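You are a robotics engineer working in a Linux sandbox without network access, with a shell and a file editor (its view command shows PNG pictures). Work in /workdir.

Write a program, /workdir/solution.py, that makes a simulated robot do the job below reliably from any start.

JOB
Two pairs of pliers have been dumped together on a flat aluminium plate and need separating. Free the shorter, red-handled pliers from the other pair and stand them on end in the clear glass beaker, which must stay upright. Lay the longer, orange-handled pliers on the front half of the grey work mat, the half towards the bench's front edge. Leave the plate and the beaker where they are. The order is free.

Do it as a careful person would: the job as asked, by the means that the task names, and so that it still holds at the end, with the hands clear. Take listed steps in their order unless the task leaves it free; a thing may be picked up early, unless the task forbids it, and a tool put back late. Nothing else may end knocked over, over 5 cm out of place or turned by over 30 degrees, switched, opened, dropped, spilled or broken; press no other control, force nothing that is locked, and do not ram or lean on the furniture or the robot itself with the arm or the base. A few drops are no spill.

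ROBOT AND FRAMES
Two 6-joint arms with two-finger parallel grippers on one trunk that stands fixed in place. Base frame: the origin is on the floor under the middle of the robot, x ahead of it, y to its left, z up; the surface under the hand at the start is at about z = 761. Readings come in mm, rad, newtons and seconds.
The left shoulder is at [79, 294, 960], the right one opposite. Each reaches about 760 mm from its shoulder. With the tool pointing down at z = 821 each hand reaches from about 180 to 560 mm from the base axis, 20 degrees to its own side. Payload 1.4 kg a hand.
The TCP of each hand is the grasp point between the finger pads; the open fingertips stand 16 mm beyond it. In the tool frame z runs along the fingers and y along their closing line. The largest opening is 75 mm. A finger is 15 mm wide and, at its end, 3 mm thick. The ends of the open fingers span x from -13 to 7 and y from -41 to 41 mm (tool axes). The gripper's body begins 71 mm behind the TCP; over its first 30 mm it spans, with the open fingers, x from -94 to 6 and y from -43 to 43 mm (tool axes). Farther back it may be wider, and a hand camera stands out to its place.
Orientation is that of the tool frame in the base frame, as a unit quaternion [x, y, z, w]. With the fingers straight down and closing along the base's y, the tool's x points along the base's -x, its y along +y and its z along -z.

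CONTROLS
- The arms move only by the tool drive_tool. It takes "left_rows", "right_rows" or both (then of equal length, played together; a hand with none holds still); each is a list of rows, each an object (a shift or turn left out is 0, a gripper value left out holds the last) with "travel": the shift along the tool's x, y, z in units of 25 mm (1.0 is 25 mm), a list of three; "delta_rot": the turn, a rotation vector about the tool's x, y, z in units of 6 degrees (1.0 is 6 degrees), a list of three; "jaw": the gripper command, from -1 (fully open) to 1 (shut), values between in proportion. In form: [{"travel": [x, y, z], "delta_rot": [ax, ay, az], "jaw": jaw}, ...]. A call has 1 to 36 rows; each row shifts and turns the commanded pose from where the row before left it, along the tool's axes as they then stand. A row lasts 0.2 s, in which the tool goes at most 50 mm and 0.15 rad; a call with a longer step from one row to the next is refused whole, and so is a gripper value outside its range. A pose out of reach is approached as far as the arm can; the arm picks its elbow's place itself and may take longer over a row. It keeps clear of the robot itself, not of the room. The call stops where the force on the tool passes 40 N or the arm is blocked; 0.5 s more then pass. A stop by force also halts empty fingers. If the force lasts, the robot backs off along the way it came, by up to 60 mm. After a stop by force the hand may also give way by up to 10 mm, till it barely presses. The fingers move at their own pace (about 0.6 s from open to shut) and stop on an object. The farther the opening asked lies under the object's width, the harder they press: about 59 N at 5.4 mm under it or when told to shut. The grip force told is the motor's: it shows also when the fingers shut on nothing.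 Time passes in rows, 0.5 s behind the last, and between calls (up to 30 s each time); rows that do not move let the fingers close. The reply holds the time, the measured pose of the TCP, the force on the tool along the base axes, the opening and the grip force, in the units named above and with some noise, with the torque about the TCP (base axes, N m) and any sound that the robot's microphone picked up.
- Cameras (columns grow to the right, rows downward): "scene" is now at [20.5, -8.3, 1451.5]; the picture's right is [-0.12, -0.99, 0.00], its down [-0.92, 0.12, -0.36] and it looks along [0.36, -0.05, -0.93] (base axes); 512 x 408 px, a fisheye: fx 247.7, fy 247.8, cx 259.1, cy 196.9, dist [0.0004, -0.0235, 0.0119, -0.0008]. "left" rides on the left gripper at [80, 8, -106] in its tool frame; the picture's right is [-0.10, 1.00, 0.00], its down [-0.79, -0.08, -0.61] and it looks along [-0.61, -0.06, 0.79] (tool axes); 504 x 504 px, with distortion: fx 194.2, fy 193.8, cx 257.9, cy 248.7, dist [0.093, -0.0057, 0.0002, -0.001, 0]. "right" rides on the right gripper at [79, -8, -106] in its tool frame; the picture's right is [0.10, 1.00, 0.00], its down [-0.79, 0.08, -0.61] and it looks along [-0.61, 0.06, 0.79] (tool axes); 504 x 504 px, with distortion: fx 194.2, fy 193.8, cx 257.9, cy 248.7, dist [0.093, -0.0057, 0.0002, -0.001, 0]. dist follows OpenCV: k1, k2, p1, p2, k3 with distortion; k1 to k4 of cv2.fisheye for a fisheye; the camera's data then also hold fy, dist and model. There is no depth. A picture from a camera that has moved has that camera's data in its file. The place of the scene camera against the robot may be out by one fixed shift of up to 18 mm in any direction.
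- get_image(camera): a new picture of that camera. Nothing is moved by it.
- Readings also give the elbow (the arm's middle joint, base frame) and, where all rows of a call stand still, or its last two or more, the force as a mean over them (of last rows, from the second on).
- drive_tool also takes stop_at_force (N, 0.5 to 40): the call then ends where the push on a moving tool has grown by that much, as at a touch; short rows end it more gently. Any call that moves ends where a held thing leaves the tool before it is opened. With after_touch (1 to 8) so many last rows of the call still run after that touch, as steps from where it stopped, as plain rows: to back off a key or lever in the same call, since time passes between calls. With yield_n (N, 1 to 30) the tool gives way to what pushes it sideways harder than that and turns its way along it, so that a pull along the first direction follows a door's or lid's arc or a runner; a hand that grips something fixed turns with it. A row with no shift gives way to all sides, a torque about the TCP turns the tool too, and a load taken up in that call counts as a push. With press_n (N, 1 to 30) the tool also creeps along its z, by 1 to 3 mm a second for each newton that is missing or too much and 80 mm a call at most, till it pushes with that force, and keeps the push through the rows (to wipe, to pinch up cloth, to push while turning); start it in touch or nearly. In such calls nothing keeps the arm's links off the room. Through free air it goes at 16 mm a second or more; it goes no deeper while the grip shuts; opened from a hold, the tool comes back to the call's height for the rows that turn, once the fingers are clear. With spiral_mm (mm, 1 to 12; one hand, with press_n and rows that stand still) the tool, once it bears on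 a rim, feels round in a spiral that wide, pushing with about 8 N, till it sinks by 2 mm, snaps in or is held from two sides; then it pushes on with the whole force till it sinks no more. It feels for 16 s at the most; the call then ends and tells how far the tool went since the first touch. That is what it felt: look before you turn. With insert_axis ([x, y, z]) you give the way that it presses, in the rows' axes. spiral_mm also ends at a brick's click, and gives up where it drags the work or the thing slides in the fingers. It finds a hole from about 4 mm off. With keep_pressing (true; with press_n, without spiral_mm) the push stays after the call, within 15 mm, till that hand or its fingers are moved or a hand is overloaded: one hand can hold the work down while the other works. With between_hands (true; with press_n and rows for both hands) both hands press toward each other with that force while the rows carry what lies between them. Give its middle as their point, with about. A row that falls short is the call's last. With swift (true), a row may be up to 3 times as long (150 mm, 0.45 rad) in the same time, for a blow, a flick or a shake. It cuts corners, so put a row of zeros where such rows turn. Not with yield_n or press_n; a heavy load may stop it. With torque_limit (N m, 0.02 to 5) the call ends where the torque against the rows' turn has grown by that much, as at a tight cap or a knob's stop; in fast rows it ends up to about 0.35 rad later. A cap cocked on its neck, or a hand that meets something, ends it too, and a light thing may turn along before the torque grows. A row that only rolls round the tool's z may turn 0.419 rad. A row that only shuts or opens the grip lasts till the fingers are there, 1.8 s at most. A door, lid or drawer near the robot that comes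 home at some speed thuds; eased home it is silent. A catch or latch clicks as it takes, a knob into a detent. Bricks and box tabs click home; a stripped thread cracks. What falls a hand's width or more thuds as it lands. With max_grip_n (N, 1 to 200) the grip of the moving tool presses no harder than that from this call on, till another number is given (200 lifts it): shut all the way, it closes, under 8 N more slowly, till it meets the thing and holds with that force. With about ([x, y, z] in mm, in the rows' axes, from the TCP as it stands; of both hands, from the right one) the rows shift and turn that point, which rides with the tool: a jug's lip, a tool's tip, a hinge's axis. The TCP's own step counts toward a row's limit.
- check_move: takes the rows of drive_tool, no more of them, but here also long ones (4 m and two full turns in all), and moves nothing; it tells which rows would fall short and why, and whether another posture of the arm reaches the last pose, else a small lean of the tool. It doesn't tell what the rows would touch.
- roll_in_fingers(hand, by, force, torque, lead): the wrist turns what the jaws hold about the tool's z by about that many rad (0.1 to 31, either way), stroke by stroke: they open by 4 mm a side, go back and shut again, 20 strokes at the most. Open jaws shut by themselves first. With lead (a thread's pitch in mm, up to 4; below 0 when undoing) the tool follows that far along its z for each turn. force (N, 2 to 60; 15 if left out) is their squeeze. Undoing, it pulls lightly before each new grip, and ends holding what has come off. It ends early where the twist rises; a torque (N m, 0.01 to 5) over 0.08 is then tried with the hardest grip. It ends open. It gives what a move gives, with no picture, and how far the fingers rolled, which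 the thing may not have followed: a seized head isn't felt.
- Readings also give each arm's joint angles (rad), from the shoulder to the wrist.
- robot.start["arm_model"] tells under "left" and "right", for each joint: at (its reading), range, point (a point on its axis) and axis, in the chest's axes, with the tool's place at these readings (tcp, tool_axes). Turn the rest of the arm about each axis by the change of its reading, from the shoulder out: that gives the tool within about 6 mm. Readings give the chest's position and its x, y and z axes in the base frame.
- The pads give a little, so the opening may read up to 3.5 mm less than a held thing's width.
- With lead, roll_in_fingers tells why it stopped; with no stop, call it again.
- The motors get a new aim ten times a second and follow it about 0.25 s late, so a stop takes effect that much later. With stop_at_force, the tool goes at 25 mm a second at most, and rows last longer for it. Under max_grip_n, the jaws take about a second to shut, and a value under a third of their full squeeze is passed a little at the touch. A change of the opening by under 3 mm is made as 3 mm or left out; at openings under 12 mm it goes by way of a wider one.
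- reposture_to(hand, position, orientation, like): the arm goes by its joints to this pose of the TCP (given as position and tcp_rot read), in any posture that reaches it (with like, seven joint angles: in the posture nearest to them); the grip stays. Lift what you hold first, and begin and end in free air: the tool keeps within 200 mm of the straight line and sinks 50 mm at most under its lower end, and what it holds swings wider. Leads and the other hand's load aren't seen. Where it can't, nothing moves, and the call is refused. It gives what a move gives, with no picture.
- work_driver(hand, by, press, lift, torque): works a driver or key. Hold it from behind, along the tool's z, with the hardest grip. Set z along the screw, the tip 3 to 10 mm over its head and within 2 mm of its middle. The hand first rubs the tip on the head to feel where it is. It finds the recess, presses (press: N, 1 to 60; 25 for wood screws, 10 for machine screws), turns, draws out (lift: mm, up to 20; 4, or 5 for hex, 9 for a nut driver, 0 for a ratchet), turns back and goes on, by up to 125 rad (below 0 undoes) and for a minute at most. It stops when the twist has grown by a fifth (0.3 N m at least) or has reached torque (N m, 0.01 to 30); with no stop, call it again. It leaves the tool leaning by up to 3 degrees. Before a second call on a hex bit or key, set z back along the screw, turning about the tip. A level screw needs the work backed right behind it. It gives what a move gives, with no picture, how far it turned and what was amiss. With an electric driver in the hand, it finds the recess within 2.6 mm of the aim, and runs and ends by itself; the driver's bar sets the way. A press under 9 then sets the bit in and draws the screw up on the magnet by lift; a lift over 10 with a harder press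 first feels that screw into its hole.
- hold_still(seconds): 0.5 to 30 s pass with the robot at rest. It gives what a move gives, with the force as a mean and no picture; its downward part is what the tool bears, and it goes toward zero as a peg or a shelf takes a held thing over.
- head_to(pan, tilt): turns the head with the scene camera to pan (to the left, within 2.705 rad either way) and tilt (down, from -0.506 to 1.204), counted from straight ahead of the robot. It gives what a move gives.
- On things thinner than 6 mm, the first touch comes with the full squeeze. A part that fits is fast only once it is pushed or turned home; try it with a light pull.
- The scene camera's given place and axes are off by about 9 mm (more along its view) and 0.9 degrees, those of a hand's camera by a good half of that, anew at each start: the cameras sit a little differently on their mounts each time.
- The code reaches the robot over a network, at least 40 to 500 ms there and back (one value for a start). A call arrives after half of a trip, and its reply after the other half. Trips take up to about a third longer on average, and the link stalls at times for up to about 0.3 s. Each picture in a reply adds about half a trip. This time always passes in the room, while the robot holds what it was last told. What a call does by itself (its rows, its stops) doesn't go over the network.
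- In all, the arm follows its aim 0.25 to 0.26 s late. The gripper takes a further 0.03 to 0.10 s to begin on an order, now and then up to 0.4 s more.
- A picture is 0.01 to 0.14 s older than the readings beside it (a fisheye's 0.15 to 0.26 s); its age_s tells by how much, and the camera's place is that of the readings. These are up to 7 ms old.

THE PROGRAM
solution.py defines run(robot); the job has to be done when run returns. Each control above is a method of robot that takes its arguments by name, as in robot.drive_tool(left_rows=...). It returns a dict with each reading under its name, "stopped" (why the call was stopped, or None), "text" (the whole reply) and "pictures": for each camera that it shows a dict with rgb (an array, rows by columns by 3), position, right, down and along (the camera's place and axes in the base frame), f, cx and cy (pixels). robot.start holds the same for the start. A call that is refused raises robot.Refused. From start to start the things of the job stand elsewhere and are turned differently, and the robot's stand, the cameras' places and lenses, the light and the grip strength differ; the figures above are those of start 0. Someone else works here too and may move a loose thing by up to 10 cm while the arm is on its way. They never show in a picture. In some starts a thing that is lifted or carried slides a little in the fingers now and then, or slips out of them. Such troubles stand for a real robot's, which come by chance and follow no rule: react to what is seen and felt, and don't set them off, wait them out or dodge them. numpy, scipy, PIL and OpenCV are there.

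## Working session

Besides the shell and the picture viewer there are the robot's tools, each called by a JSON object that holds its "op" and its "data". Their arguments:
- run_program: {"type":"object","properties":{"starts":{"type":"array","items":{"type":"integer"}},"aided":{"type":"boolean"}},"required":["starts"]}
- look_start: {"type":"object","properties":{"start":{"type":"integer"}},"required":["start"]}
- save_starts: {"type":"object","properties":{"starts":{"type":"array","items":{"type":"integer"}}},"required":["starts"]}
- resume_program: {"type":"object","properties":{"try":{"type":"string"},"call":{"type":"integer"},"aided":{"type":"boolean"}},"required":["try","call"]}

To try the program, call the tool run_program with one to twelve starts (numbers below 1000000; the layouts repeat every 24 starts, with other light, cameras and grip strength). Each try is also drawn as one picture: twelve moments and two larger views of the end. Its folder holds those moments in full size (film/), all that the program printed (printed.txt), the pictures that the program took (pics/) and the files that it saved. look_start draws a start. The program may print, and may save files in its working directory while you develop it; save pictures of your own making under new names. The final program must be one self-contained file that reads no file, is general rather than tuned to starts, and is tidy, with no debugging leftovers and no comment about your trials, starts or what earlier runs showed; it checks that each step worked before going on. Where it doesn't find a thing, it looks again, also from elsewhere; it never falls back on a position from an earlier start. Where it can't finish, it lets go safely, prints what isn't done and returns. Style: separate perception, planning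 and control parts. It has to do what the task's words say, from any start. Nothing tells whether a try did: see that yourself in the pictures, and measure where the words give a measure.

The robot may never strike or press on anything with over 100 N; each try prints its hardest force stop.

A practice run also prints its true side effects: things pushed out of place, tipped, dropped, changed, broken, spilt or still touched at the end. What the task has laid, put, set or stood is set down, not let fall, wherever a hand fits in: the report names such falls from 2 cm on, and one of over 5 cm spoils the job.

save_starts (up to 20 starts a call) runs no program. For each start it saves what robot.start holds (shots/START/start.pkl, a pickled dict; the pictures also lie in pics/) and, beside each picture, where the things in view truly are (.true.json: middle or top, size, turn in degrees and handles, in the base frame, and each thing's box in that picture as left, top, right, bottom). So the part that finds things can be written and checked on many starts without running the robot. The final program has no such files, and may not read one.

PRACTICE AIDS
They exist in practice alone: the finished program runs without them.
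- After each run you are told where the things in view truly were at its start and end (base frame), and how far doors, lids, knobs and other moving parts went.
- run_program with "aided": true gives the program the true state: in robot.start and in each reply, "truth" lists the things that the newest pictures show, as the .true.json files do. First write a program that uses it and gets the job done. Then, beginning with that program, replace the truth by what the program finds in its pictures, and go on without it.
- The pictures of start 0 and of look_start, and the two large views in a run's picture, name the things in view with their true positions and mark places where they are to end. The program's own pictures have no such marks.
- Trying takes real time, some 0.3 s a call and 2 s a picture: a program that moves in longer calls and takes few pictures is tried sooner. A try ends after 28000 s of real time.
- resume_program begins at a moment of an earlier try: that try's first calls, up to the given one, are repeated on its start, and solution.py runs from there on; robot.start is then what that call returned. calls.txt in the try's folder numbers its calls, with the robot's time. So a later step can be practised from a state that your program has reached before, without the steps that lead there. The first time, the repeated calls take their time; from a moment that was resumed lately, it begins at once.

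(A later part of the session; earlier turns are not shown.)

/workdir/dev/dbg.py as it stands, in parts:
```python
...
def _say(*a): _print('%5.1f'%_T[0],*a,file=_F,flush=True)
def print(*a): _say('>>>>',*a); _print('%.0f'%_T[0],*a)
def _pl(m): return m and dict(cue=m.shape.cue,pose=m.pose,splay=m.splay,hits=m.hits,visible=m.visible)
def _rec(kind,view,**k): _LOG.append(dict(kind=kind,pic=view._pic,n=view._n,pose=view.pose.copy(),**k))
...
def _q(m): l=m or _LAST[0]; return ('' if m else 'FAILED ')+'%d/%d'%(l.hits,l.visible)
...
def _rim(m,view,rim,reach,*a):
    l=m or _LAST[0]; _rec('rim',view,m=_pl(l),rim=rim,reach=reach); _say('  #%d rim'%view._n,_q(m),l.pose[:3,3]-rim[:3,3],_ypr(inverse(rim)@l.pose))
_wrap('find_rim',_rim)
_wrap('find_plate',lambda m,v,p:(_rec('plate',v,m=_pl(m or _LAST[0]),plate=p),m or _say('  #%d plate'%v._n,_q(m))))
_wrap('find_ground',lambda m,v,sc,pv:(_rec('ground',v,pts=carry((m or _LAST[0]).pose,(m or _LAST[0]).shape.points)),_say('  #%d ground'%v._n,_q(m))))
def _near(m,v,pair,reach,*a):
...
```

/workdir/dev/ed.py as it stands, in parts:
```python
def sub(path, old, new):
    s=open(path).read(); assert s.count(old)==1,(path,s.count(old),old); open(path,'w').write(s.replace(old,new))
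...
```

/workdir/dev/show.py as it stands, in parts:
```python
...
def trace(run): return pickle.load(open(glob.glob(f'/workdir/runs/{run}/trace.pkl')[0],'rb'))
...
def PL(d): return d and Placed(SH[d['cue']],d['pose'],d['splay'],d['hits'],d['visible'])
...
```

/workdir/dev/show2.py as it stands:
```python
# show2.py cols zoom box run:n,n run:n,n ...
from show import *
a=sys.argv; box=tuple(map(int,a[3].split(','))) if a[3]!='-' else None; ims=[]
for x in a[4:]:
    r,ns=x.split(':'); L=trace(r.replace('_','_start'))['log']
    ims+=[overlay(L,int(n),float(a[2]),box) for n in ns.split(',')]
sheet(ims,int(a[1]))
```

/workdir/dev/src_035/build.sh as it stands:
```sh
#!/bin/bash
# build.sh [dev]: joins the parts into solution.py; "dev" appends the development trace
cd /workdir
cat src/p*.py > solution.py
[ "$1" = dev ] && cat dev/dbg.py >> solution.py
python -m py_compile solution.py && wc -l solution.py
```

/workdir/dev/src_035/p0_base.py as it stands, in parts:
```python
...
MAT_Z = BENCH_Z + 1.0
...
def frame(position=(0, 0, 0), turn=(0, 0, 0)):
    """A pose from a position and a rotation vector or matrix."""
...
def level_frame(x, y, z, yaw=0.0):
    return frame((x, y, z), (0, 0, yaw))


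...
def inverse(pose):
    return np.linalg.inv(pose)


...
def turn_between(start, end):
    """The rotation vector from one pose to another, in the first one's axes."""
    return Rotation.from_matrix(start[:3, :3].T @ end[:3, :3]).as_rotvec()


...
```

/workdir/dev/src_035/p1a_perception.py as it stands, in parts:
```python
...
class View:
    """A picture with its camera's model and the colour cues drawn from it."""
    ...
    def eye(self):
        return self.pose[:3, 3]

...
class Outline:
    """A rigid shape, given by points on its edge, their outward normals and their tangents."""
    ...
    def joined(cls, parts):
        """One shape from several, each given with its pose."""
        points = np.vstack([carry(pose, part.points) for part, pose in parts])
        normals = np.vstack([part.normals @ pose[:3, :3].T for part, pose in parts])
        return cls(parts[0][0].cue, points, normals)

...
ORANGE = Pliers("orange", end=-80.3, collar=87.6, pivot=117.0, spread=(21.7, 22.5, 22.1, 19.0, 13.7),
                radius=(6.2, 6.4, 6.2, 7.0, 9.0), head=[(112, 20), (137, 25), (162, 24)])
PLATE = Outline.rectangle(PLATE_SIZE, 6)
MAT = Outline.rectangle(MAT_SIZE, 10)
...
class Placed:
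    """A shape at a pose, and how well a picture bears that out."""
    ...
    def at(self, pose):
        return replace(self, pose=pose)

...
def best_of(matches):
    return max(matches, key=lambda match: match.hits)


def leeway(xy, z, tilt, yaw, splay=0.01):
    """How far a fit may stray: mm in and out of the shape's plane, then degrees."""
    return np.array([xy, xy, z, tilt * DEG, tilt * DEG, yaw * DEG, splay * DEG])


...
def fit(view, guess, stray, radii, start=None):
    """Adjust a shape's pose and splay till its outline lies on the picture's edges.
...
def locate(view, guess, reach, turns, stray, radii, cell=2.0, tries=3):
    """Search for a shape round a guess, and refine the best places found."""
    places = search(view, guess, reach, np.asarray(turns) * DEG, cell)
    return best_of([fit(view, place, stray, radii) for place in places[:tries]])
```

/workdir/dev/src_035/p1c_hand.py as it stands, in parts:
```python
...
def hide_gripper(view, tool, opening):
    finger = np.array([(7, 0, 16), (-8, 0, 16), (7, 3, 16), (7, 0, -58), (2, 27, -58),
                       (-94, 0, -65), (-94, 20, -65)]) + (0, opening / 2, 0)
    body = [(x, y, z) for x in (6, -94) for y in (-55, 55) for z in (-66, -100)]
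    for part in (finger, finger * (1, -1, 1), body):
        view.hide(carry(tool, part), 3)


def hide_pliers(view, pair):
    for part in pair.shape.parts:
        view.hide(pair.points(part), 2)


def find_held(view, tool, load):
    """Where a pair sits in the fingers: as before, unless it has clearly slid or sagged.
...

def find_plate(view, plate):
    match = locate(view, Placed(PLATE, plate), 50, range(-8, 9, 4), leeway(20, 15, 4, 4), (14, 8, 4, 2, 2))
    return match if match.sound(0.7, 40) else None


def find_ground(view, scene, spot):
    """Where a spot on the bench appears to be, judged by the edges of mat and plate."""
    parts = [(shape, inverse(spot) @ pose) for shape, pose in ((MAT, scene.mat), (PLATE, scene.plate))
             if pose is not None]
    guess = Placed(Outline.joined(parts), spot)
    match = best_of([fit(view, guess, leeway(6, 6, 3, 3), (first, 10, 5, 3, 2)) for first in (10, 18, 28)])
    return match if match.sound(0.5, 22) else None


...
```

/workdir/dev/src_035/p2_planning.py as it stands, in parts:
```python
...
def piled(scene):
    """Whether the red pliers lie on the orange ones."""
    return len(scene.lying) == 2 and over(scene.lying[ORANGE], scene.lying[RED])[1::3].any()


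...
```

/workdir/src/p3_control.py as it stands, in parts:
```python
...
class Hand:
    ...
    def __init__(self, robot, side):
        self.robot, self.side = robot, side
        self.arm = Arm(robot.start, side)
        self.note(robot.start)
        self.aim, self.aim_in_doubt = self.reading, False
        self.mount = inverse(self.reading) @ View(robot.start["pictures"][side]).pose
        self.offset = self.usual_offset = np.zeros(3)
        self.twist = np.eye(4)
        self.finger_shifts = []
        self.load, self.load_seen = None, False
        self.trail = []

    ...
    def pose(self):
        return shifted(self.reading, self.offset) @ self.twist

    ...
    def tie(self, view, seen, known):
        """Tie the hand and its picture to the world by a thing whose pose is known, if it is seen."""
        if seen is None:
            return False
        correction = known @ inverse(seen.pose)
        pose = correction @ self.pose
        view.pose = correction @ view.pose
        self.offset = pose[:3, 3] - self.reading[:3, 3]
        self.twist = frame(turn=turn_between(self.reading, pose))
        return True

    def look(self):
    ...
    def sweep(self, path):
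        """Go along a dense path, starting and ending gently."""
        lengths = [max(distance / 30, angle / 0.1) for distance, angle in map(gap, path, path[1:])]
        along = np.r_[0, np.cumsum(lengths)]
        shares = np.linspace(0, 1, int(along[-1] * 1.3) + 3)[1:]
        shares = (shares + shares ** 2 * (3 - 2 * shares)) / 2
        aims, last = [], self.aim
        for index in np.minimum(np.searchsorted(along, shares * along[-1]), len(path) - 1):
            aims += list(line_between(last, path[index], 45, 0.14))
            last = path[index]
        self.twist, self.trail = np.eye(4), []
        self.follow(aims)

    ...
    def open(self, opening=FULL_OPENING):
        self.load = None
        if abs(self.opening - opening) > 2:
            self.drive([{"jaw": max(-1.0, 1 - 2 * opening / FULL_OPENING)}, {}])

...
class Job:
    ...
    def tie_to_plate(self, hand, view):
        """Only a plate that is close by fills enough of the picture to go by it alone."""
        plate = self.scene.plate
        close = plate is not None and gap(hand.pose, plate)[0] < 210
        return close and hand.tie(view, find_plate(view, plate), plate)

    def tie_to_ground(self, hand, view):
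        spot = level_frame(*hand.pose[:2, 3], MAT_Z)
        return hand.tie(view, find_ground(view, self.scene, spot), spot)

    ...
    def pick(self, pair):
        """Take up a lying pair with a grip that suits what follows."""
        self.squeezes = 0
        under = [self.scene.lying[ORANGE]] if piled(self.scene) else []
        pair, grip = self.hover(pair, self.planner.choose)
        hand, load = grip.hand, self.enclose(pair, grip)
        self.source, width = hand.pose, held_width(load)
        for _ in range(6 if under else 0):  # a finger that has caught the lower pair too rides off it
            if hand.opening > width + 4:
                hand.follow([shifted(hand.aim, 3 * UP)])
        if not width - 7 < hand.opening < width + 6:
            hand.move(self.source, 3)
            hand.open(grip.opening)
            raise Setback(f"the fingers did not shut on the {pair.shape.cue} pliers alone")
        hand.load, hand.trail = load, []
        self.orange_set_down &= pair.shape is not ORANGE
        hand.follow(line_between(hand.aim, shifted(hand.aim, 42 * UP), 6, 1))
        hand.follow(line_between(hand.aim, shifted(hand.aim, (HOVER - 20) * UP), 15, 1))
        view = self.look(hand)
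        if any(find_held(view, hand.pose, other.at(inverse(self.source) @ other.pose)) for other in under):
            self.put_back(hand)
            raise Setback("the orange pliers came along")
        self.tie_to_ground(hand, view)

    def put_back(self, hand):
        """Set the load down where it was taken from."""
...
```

```bash
cd /workdir/dev && python show2.py 4 0.9 - 035_31:27,28,29 035_30:47,59,60,62,63
```

```text
(no output)
```

View /workdir/dev/a.png

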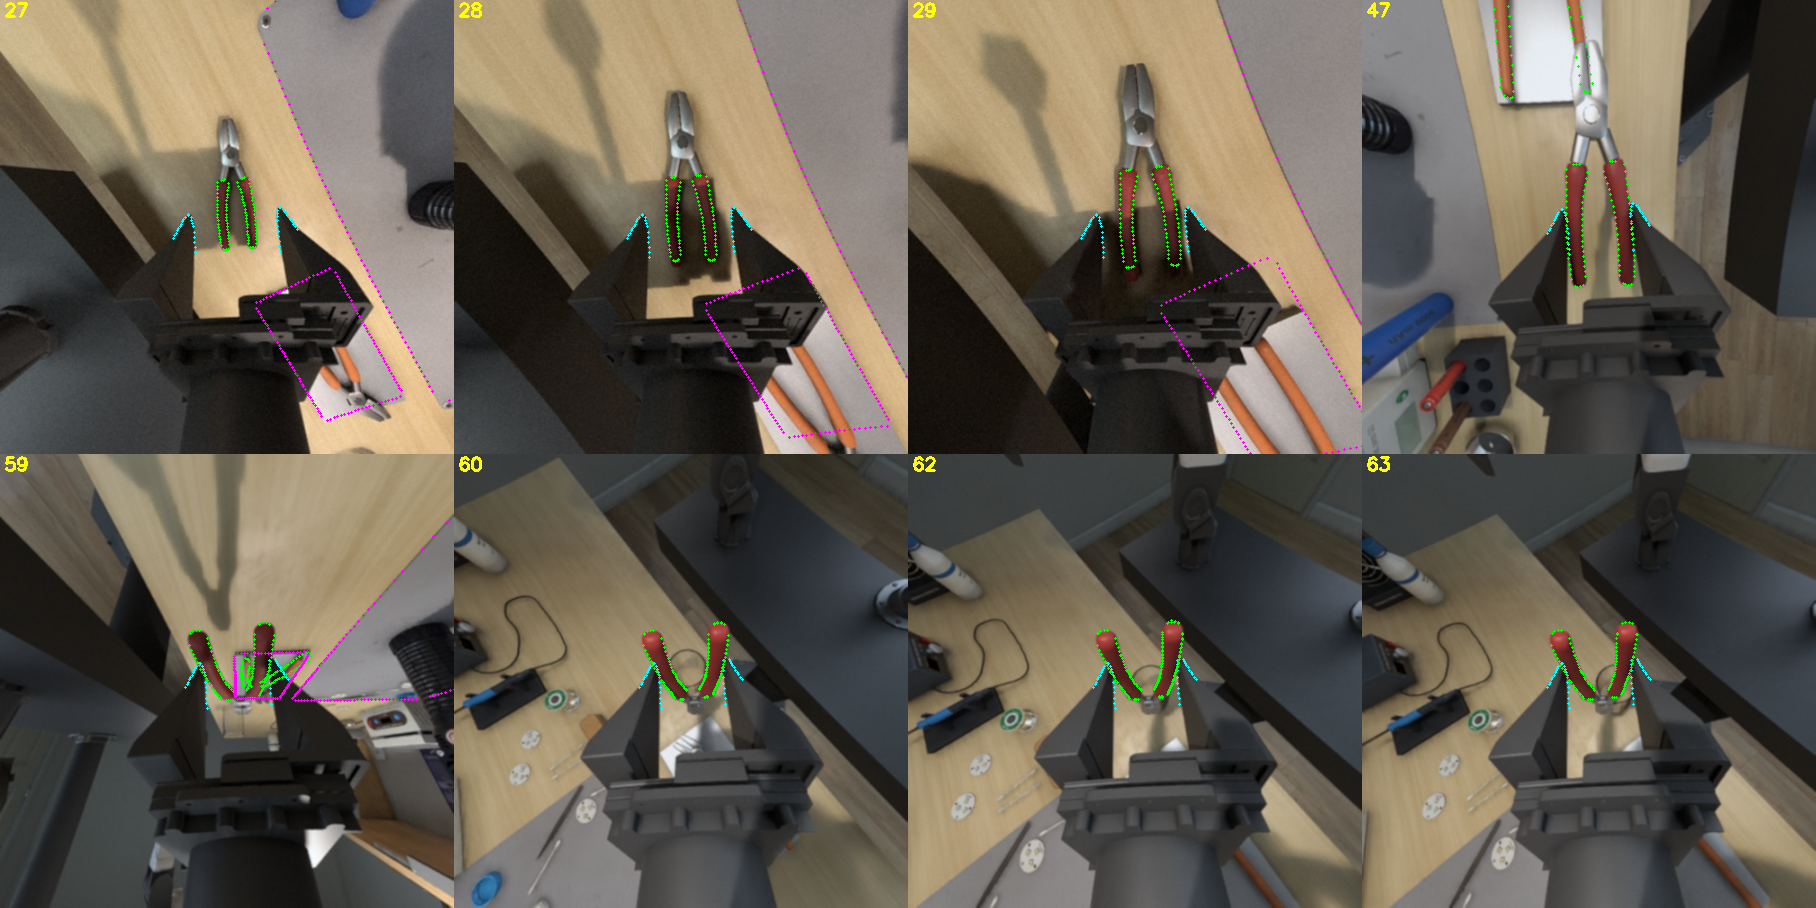

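```bash
cd /workdir && cat > dev/t82.py <<'EOF'
import re,glob,numpy as np
rows=[]
for d in sorted(glob.glob('/workdir/runs/02[1-9]_start*')+glob.glob('/workdir/runs/03[0-5]_start*')):
    try: L=open(d+'/trace.txt').read().split('\n')
    except: continue
    k=0; prev=''; tw=np.zeros(3)
    for l in L:
        if ' sweep ' in l: k=0; tw=np.zeros(3)
        if ' tie d' in l:
            v=[float(x) for x in re.findall(r'-?\d+\.\d*',l.split('tie d')[1])]
            n=l.split()[1]
            kind='ground' if 'ground' in prev and n in prev else 'rim' if ' rim ' in prev and n in prev else 'plate'
            rows.append((d.split('/')[-1],n,kind,k,np.array(v[:3]),np.array(v[6:9])-tw,prev.split()[-1])); k+=1; tw=np.array(v[6:9])
        prev=l
np.set_printoptions(precision=1,suppress=True)
for kind in('ground','plate'):
  for first in (1,0):
    R=[r for r in rows if r[2]==kind and (r[3]==0)==first]
    D=np.array([np.linalg.norm(r[4]) for r in R]); A=np.array([np.linalg.norm(r[5]) for r in R])
    print(kind,'first' if first else 'later',len(R),np.percentile(D,[50,90,97,99,100]),np.percentile(A,[50,90,97,99,100]))
for r in rows:
    if r[2]!='rim' and r[3]>0 and np.linalg.norm(r[4])>10: print(*r)
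EOF
python dev/t82.py
```

```text
ground first 150 [ 5.  11.1 17.3 19.1 23.3] [2.7 4.9 6.  6.1 8.3]
ground later 529 [ 2.7  7.5 11.8 18.  30.5] [0.7 2.2 3.7 5.5 7.8]
plate first 279 [ 4.8 16.4 25.9 30.  33.2] [2.9 4.9 5.9 6.2 6.4]
plate later 628 [ 1.3  3.   5.   8.3 30. ] [0.4 1.2 2.2 3.7 6.4]
021_start28 #19 plate 1 [ 4.7  9.9 -1. ] [ 1.4 -3.3  1.3] -7.9]
022_start37 #32 ground 2 [ 2.8 -8.1  7.4] [0.2 2.6 1.7] 80/84
022_start38 #22 ground 2 [  1.2 -11.8   4.2] [0.5 3.8 2.1] 65/66
022_start47 #18 plate 3 [ 0.1 30.   0.1] [0. 0. 0.] 6.4]
022_start47 #19 ground 4 [ -0.7 -30.5  -1.6] [ 0.  -0.1 -0.1] 94/101
023_start26 #71 ground 2 [3.  3.6 9.6] [-1.6  0.4 -0.1] 43/47
023_start41 #31 ground 1 [-12.2  -1.9  13.4] [-5.8  0.3 -0.9] 94/101
023_start45 #22 ground 4 [-8.3 -6.  -1.8] [ 3.2 -2.5 -0.3] 68/75
029_start41 #37 ground 2 [ -6.5 -11.4  11.6] [-0.9  5.6  3.9] 38/60
030_start40 #20 ground 4 [-4.1 11.  -3. ] [ 0.7 -0.1 -0.3] 82/95
031_start48 #19 ground 4 [-9.  -6.5 -0.5] [ 2.8 -2.3 -0.3] 85/95
031_start48 #23 ground 1 [ 0.2 10.3  3.1] [ 0.2 -0.9 -0.9] 37/49
031_start50 #22 ground 2 [ 1.6 -4.6 12.7] [-2.6  1.4  0.3] 46/46
031_start51 #25 ground 2 [ 4.5 -7.2  8.5] [0.3 3.1 1.9] 60/68
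031_start53 #22 ground 2 [ 3.7 -0.7 10.4] [1.6 0.6 0.7] 50/49
031_start55 #33 ground 4 [ 0.9 13.  -6.5] [ 0.6  1.1 -1.4] 34/34
031_start55 #47 ground 2 [ 3.  12.9  5.4] [1.2 0.3 0.3] 89/95
031_start59 #8 ground 4 [ -3.9 -11.4   4.5] [-0.7 -4.  -1.1] 85/127
031_start59 #19 ground 4 [-7.2  7.1 -4.2] [1.9 0.5 0.8] 77/98
032_start61 #18 plate 3 [ 0.  21.3  0.3] [0.  0.  0.1] ]
032_start61 #19 ground 4 [ -1.  -23.2  -0.5] [-0.4  0.2 -0.2] 88/95
032_start65 #22 ground 2 [-11.2  -4.2   8.4] [-3.5  4.8  2. ] 41/66
035_start30 #21 ground 4 [-6.6 -9.6  1.1] [-2.8  3.1 -1.1] 100/100
035_start30 #91 ground 4 [ 23.6  -6.1 -11.7] [ 3.8 -6.2  2.9] 93/99
035_start30 #115 ground 2 [ 4.7 -2.8  9.1] [1.  1.  1.5] 48/48
035_start31 #28 ground 1 [  7.8 -24.7  15.4] [ 4.2 -3.8  2.8] 73/76
035_start31 #29 ground 2 [ -5.2 -18.2  10.9] [ 1.3 -1.   1.1] 57/78
035_start55 #30 ground 1 [ 4.4  0.6 -9.3] [1.7 0.2 1.7] 42/42
035_start55 #43 ground 4 [-9.4 -4.4  0.9] [ 0.   1.8 -0.2] 98/103
035_start55 #54 ground 4 [-4.7  8.8 -4. ] [2.  1.7 0.4] 94/99
035_start60 #21 ground 1 [ 4.1  4.5 13.4] [-2.3  0.2  0.1] 41/48
```

```bash
cd /workdir/dev && cat > t83.py <<'EOF'
from show import *
import os
from multiprocessing import Pool
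from types import SimpleNamespace as NS
def prep(L,n):
    lk=[x for x in L if x['kind']=='look' and x['n']==n][0]
    v=View(lk['pic']); v.pose=lk['pose']; hide_gripper(v,lk['tool'],lk['opening'])
    h=[x for x in L if x['kind']=='held' and x['n']==n]
    if h: hide_pliers(v,PL(h[0]['m']))
    sc=[x for x in L if x['kind']=='scene' and x['n']<n and x['scene']][-1]['scene']
    return v,lk,NS(**sc)
def one(d):
    L=trace(d)['log']; out=[]
    T=open(f'/workdir/runs/{d}/trace.txt').read().split('\n'); k=0; later=set()
    for l in T:
        if ' sweep ' in l: k=0
        if k and (' ground ' in l): later.add(int(l.split()[1][1:]))
        if ' tie d' in l: k+=1
    for n in sorted(later):
        v,lk,sc=prep(L,n); spot=level_frame(*lk['tool'][:2,3],MAT_Z)
        parts=[(s,inverse(spot)@p) for s,p in((MAT,sc.mat),(PLATE,sc.plate)) if p is not None]
        g=Placed(Outline.joined(parts),spot)
        ms=[fit(v,g,leeway(6,6,3,3),(f,10,5,3,2)) for f in(10,18,28)]
        ms.append(fit(v,g,leeway(4,4,1.5,1.5),(10,10,5,3,2)))
        out.append((d,n,[(m.hits,m.visible,(spot@inverse(m.pose)@lk['tool'])[:3,3]-lk['tool'][:3,3]) for m in ms]))
    return out
if __name__=='__main__':
    runs=[os.path.basename(d) for d in sorted(glob.glob('/workdir/runs/03[125]_start*')+glob.glob('/workdir/runs/02[29]_start*'))]
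    R=sum(Pool(2).map(one,runs),[]); pickle.dump(R,open('t83.pkl','wb')); print(len(R))
    for d,n,ms in R:
        b=max(ms[:3],key=lambda m:m[0])
        if np.linalg.norm(b[2]-ms[0][2])>3 or np.linalg.norm(b[2])>12: print(d,n,'best',*b,'| 10px',*ms[0],'| tight',*ms[3])
EOF
time python t83.py
```

```text
340
022_start36 8 best 98 117 [-0.7 -2.7  0.5] | 10px 93 111 [2. 1. 0.] | tight 94 112 [ 1.8  1.2 -0.1]
022_start38 22 best 63 64 [ 0.1 -6.7  2.9] | 10px 62 65 [-2.2 -2.7 -0.6] | tight 60 61 [-2.5 -1.3 -0.8]
022_start47 19 best 94 101 [ -0.7 -30.5  -1.6] | 10px 91 104 [-1.   2.3 -1.9] | tight 91 104 [-1.   1.  -1.9]
029_start41 36 best 42 88 [ -1.4 -16.4  13.9] | 10px 42 88 [ -1.4 -16.4  13.9] | tight 44 79 [-3.4 -1.6  1.8]
029_start41 37 best 38 60 [ -6.5 -11.4  11.6] | 10px 38 60 [ -6.5 -11.4  11.6] | tight 34 59 [-9.9 -4.   5. ]
031_start49 8 best 99 114 [-0.2 -3.3 -0.2] | 10px 98 109 [ 2.3  0.1 -0.6] | tight 98 109 [ 2.2  0.1 -0.6]
031_start50 22 best 46 46 [ 1.6 -4.6 12.7] | 10px 45 46 [ 2.4 -5.7 11.2] | tight 46 45 [ 1.9 -5.4  8.8]
031_start51 25 best 60 68 [ 4.5 -7.2  8.5] | 10px 60 68 [ 4.5 -7.2  8.5] | tight 59 69 [ 4.3 -5.9  8.2]
031_start53 23 best 47 100 [-7.1 -3.8  8.2] | 10px 44 44 [-2.1  1.1  1.5] | tight 44 44 [-1.9  1.3  1.2]
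031_start55 33 best 34 34 [ 0.9 13.  -6.5] | 10px 29 37 [-0.6  0.7 -0.5] | tight 29 37 [-0.9  0.7 -0.5]
031_start55 47 best 89 95 [ 3.  12.9  5.4] | 10px 89 95 [ 3.  12.9  5.4] | tight 88 94 [ 2.9 11.1  5.2]
031_start59 8 best 85 127 [ -3.9 -11.4   4.5] | 10px 85 127 [ -3.9 -11.4   4.5] | tight 81 128 [ -5.5 -10.9   2.5]
032_start61 19 best 88 95 [ -1.  -23.2  -0.5] | 10px 79 98 [-5.1  0.1 -2.3] | tight 79 97 [-5.3 -0.3 -2.1]
032_start63 39 best 19 49 [13.3 -3.4 12.5] | 10px 15 17 [0.1 2.  0.2] | tight 15 17 [0.  2.  0.1]
032_start65 22 best 41 66 [-11.2  -4.2   8.4] | 10px 38 63 [-12.2  -4.4   2.8] | tight 32 60 [-12.2  -3.6  -0. ]
032_start68 8 best 83 97 [-2.  -3.1  1.3] | 10px 80 91 [0.8 0.6 1.7] | tight 80 91 [0.6 0.6 1.5]
035_start30 35 best 33 41 [0.  3.7 0.3] | 10px 28 30 [ 0.7 -0.9  0.8] | tight 28 30 [ 0.9 -0.9  0.8]
035_start30 91 best 93 99 [ 23.6  -6.1 -11.7] | 10px 93 99 [ 23.6  -6.1 -11.7] | tight 76 98 [ 10.4 -13.6  -6.9]
035_start30 116 best 42 45 [-5.1 -1.4  5.8] | 10px 40 42 [-2.4  1.1  1.9] | tight 40 42 [-2.1  1.4  1.4]
035_start31 28 best 73 76 [  7.8 -24.7  15.4] | 10px 69 66 [ 2.3 -0.5  0.4] | tight 70 66 [ 2.4 -0.4  0.3]
035_start31 29 best 57 78 [ -5.2 -18.2  10.9] | 10px 52 60 [-6.2 -0.6 -0. ] | tight 54 62 [-4.6 -0.   0.2]
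035_start44 8 best 88 107 [-3.4 -5.8  2.2] | 10px 85 96 [0.2 1.  1.6] | tight 83 95 [0.1 1.  1.5]
035_start55 25 best 77 86 [ 0.8  4.2 -2.5] | 10px 75 78 [-0.2 -2.3 -1.4] | tight 74 77 [-0.1 -2.1 -1.4]
035_start55 30 best 42 42 [ 4.4  0.6 -9.3] | 10px 40 41 [-1.1 -1.4 -2.5] | tight 40 40 [-0.5 -0.7 -1.2]
035_start60 21 best 41 48 [ 4.1  4.5 13.4] | 10px 40 44 [ 0.5 -0.1  0.1] | tight 40 44 [ 0.4 -0.2 -0. ]
real	0m32.326s
user	0m57.208s
sys	0m2.664s
```

```bash
cd /workdir && cp -r src dev/src_039 && python - <<'EOF'
exec(open('dev/ed.py').read())
sub('src/p1c_hand.py','''def find_plate(view, plate):
    match = locate(view, Placed(PLATE, plate), 50, range(-8, 9, 4), leeway(20, 15, 4, 4), (14, 8, 4, 2, 2))
''','''def find_plate(view, plate, wide):
    """Where the plate appears to be; without `wide` only edges close to the expected ones count."""
    reach, turns = (50, range(-8, 9, 4)) if wide else (0, [0])
    match = locate(view, Placed(PLATE, plate), reach, turns, leeway(20, 15, 4, 4), (14, 8, 4, 2, 2))
''')
sub('src/p1c_hand.py','''def find_ground(view, scene, spot):
    """Where a spot on the bench appears to be, judged by the edges of mat and plate."""
''','''def find_ground(view, scene, spot, wide):
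    """The same for a spot on the bench, judged by the edges of mat and plate."""
''')
sub('src/p1c_hand.py','''    match = best_of([fit(view, guess, leeway(6, 6, 3, 3), (first, 10, 5, 3, 2)) for first in (10, 18, 28)])
''','''    match = best_of([fit(view, guess, leeway(6, 6, 3, 3), (first, 10, 5, 3, 2))
                     for first in ((10, 18, 28) if wide else (10,))])
''')
sub('src/p3_control.py','''        self.twist = np.eye(4)
        self.finger_shifts''','''        self.twist = np.eye(4)
        self.adrift = True  # from a long move till the next tie to the world
        self.finger_shifts''')
sub('src/p3_control.py','''        self.twist = frame(turn=turn_between(self.reading, pose))
        return True''','''        self.twist = frame(turn=turn_between(self.reading, pose))
        self.adrift = False
        return True''')
sub('src/p3_control.py','''        self.twist, self.trail = np.eye(4), []
''','''        self.twist, self.adrift, self.trail = np.eye(4), True, []
''')
sub('src/p3_control.py','find_plate(view, plate), plate)','find_plate(view, plate, hand.adrift), plate)')
sub('src/p3_control.py','find_ground(view, self.scene, spot), spot)','find_ground(view, self.scene, spot, hand.adrift), spot)')
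sub('src/p3_control.py','''        if any(find_held(view, hand.pose, other.at(inverse(self.source) @ other.pose)) for other in under):
            self.put_back(hand)
''','''        along = under and find_held(view, hand.pose, under.at(inverse(self.source) @ under.pose))
        if along and along.pose[2, 3] > under.pose[2, 3] + 50:
            self.put_back(hand)
''')
sub('src/p3_control.py','''        under = [self.scene.lying[ORANGE]] if piled(self.scene) else []
''','''        under = self.scene.lying[ORANGE] if piled(self.scene) else None
''')
sub('dev/dbg.py',"lambda m,v,p:(_rec('plate'","lambda m,v,p,*a:(_rec('plate'")
sub('dev/dbg.py',"lambda m,v,sc,pv:(","lambda m,v,sc,pv,*a:(")
sub('dev/dbg.py',"""    l=m or _LAST[0]; _rec('rim',view,m=_pl(l),rim=rim,reach=reach); _say('  #%d rim'%view._n,_q(m),l.pose""","""    if not m: return _say('  #%d rim FAILED'%view._n)
    l=m; _rec('rim',view,m=_pl(l),rim=rim,reach=reach); _say('  #%d rim'%view._n,_q(m),l.pose""")
EOF
src/build.sh dev; grep -n "#18 held" runs/020_start15/trace.txt | cut -c1-200; grep -c "came along" runs/*/printed.txt | grep -v ":0"
```

```text
1832 solution.py
63:124.3   #18 held 67/68 change [ 3.6 -0.6  1.2] [-7.3 -1.7 -0.9] grip at [5.5 1.1 9.9] splay 0.1
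64:124.3   #18 held 22/27 change [ 0.1 -2.4 -0. ] [ 0.1 -0.1 -0. ] grip at [ 4.1 -0.6 23.8] splay 0.2
runs/020_start15/printed.txt:1
runs/035_start30/printed.txt:2
```

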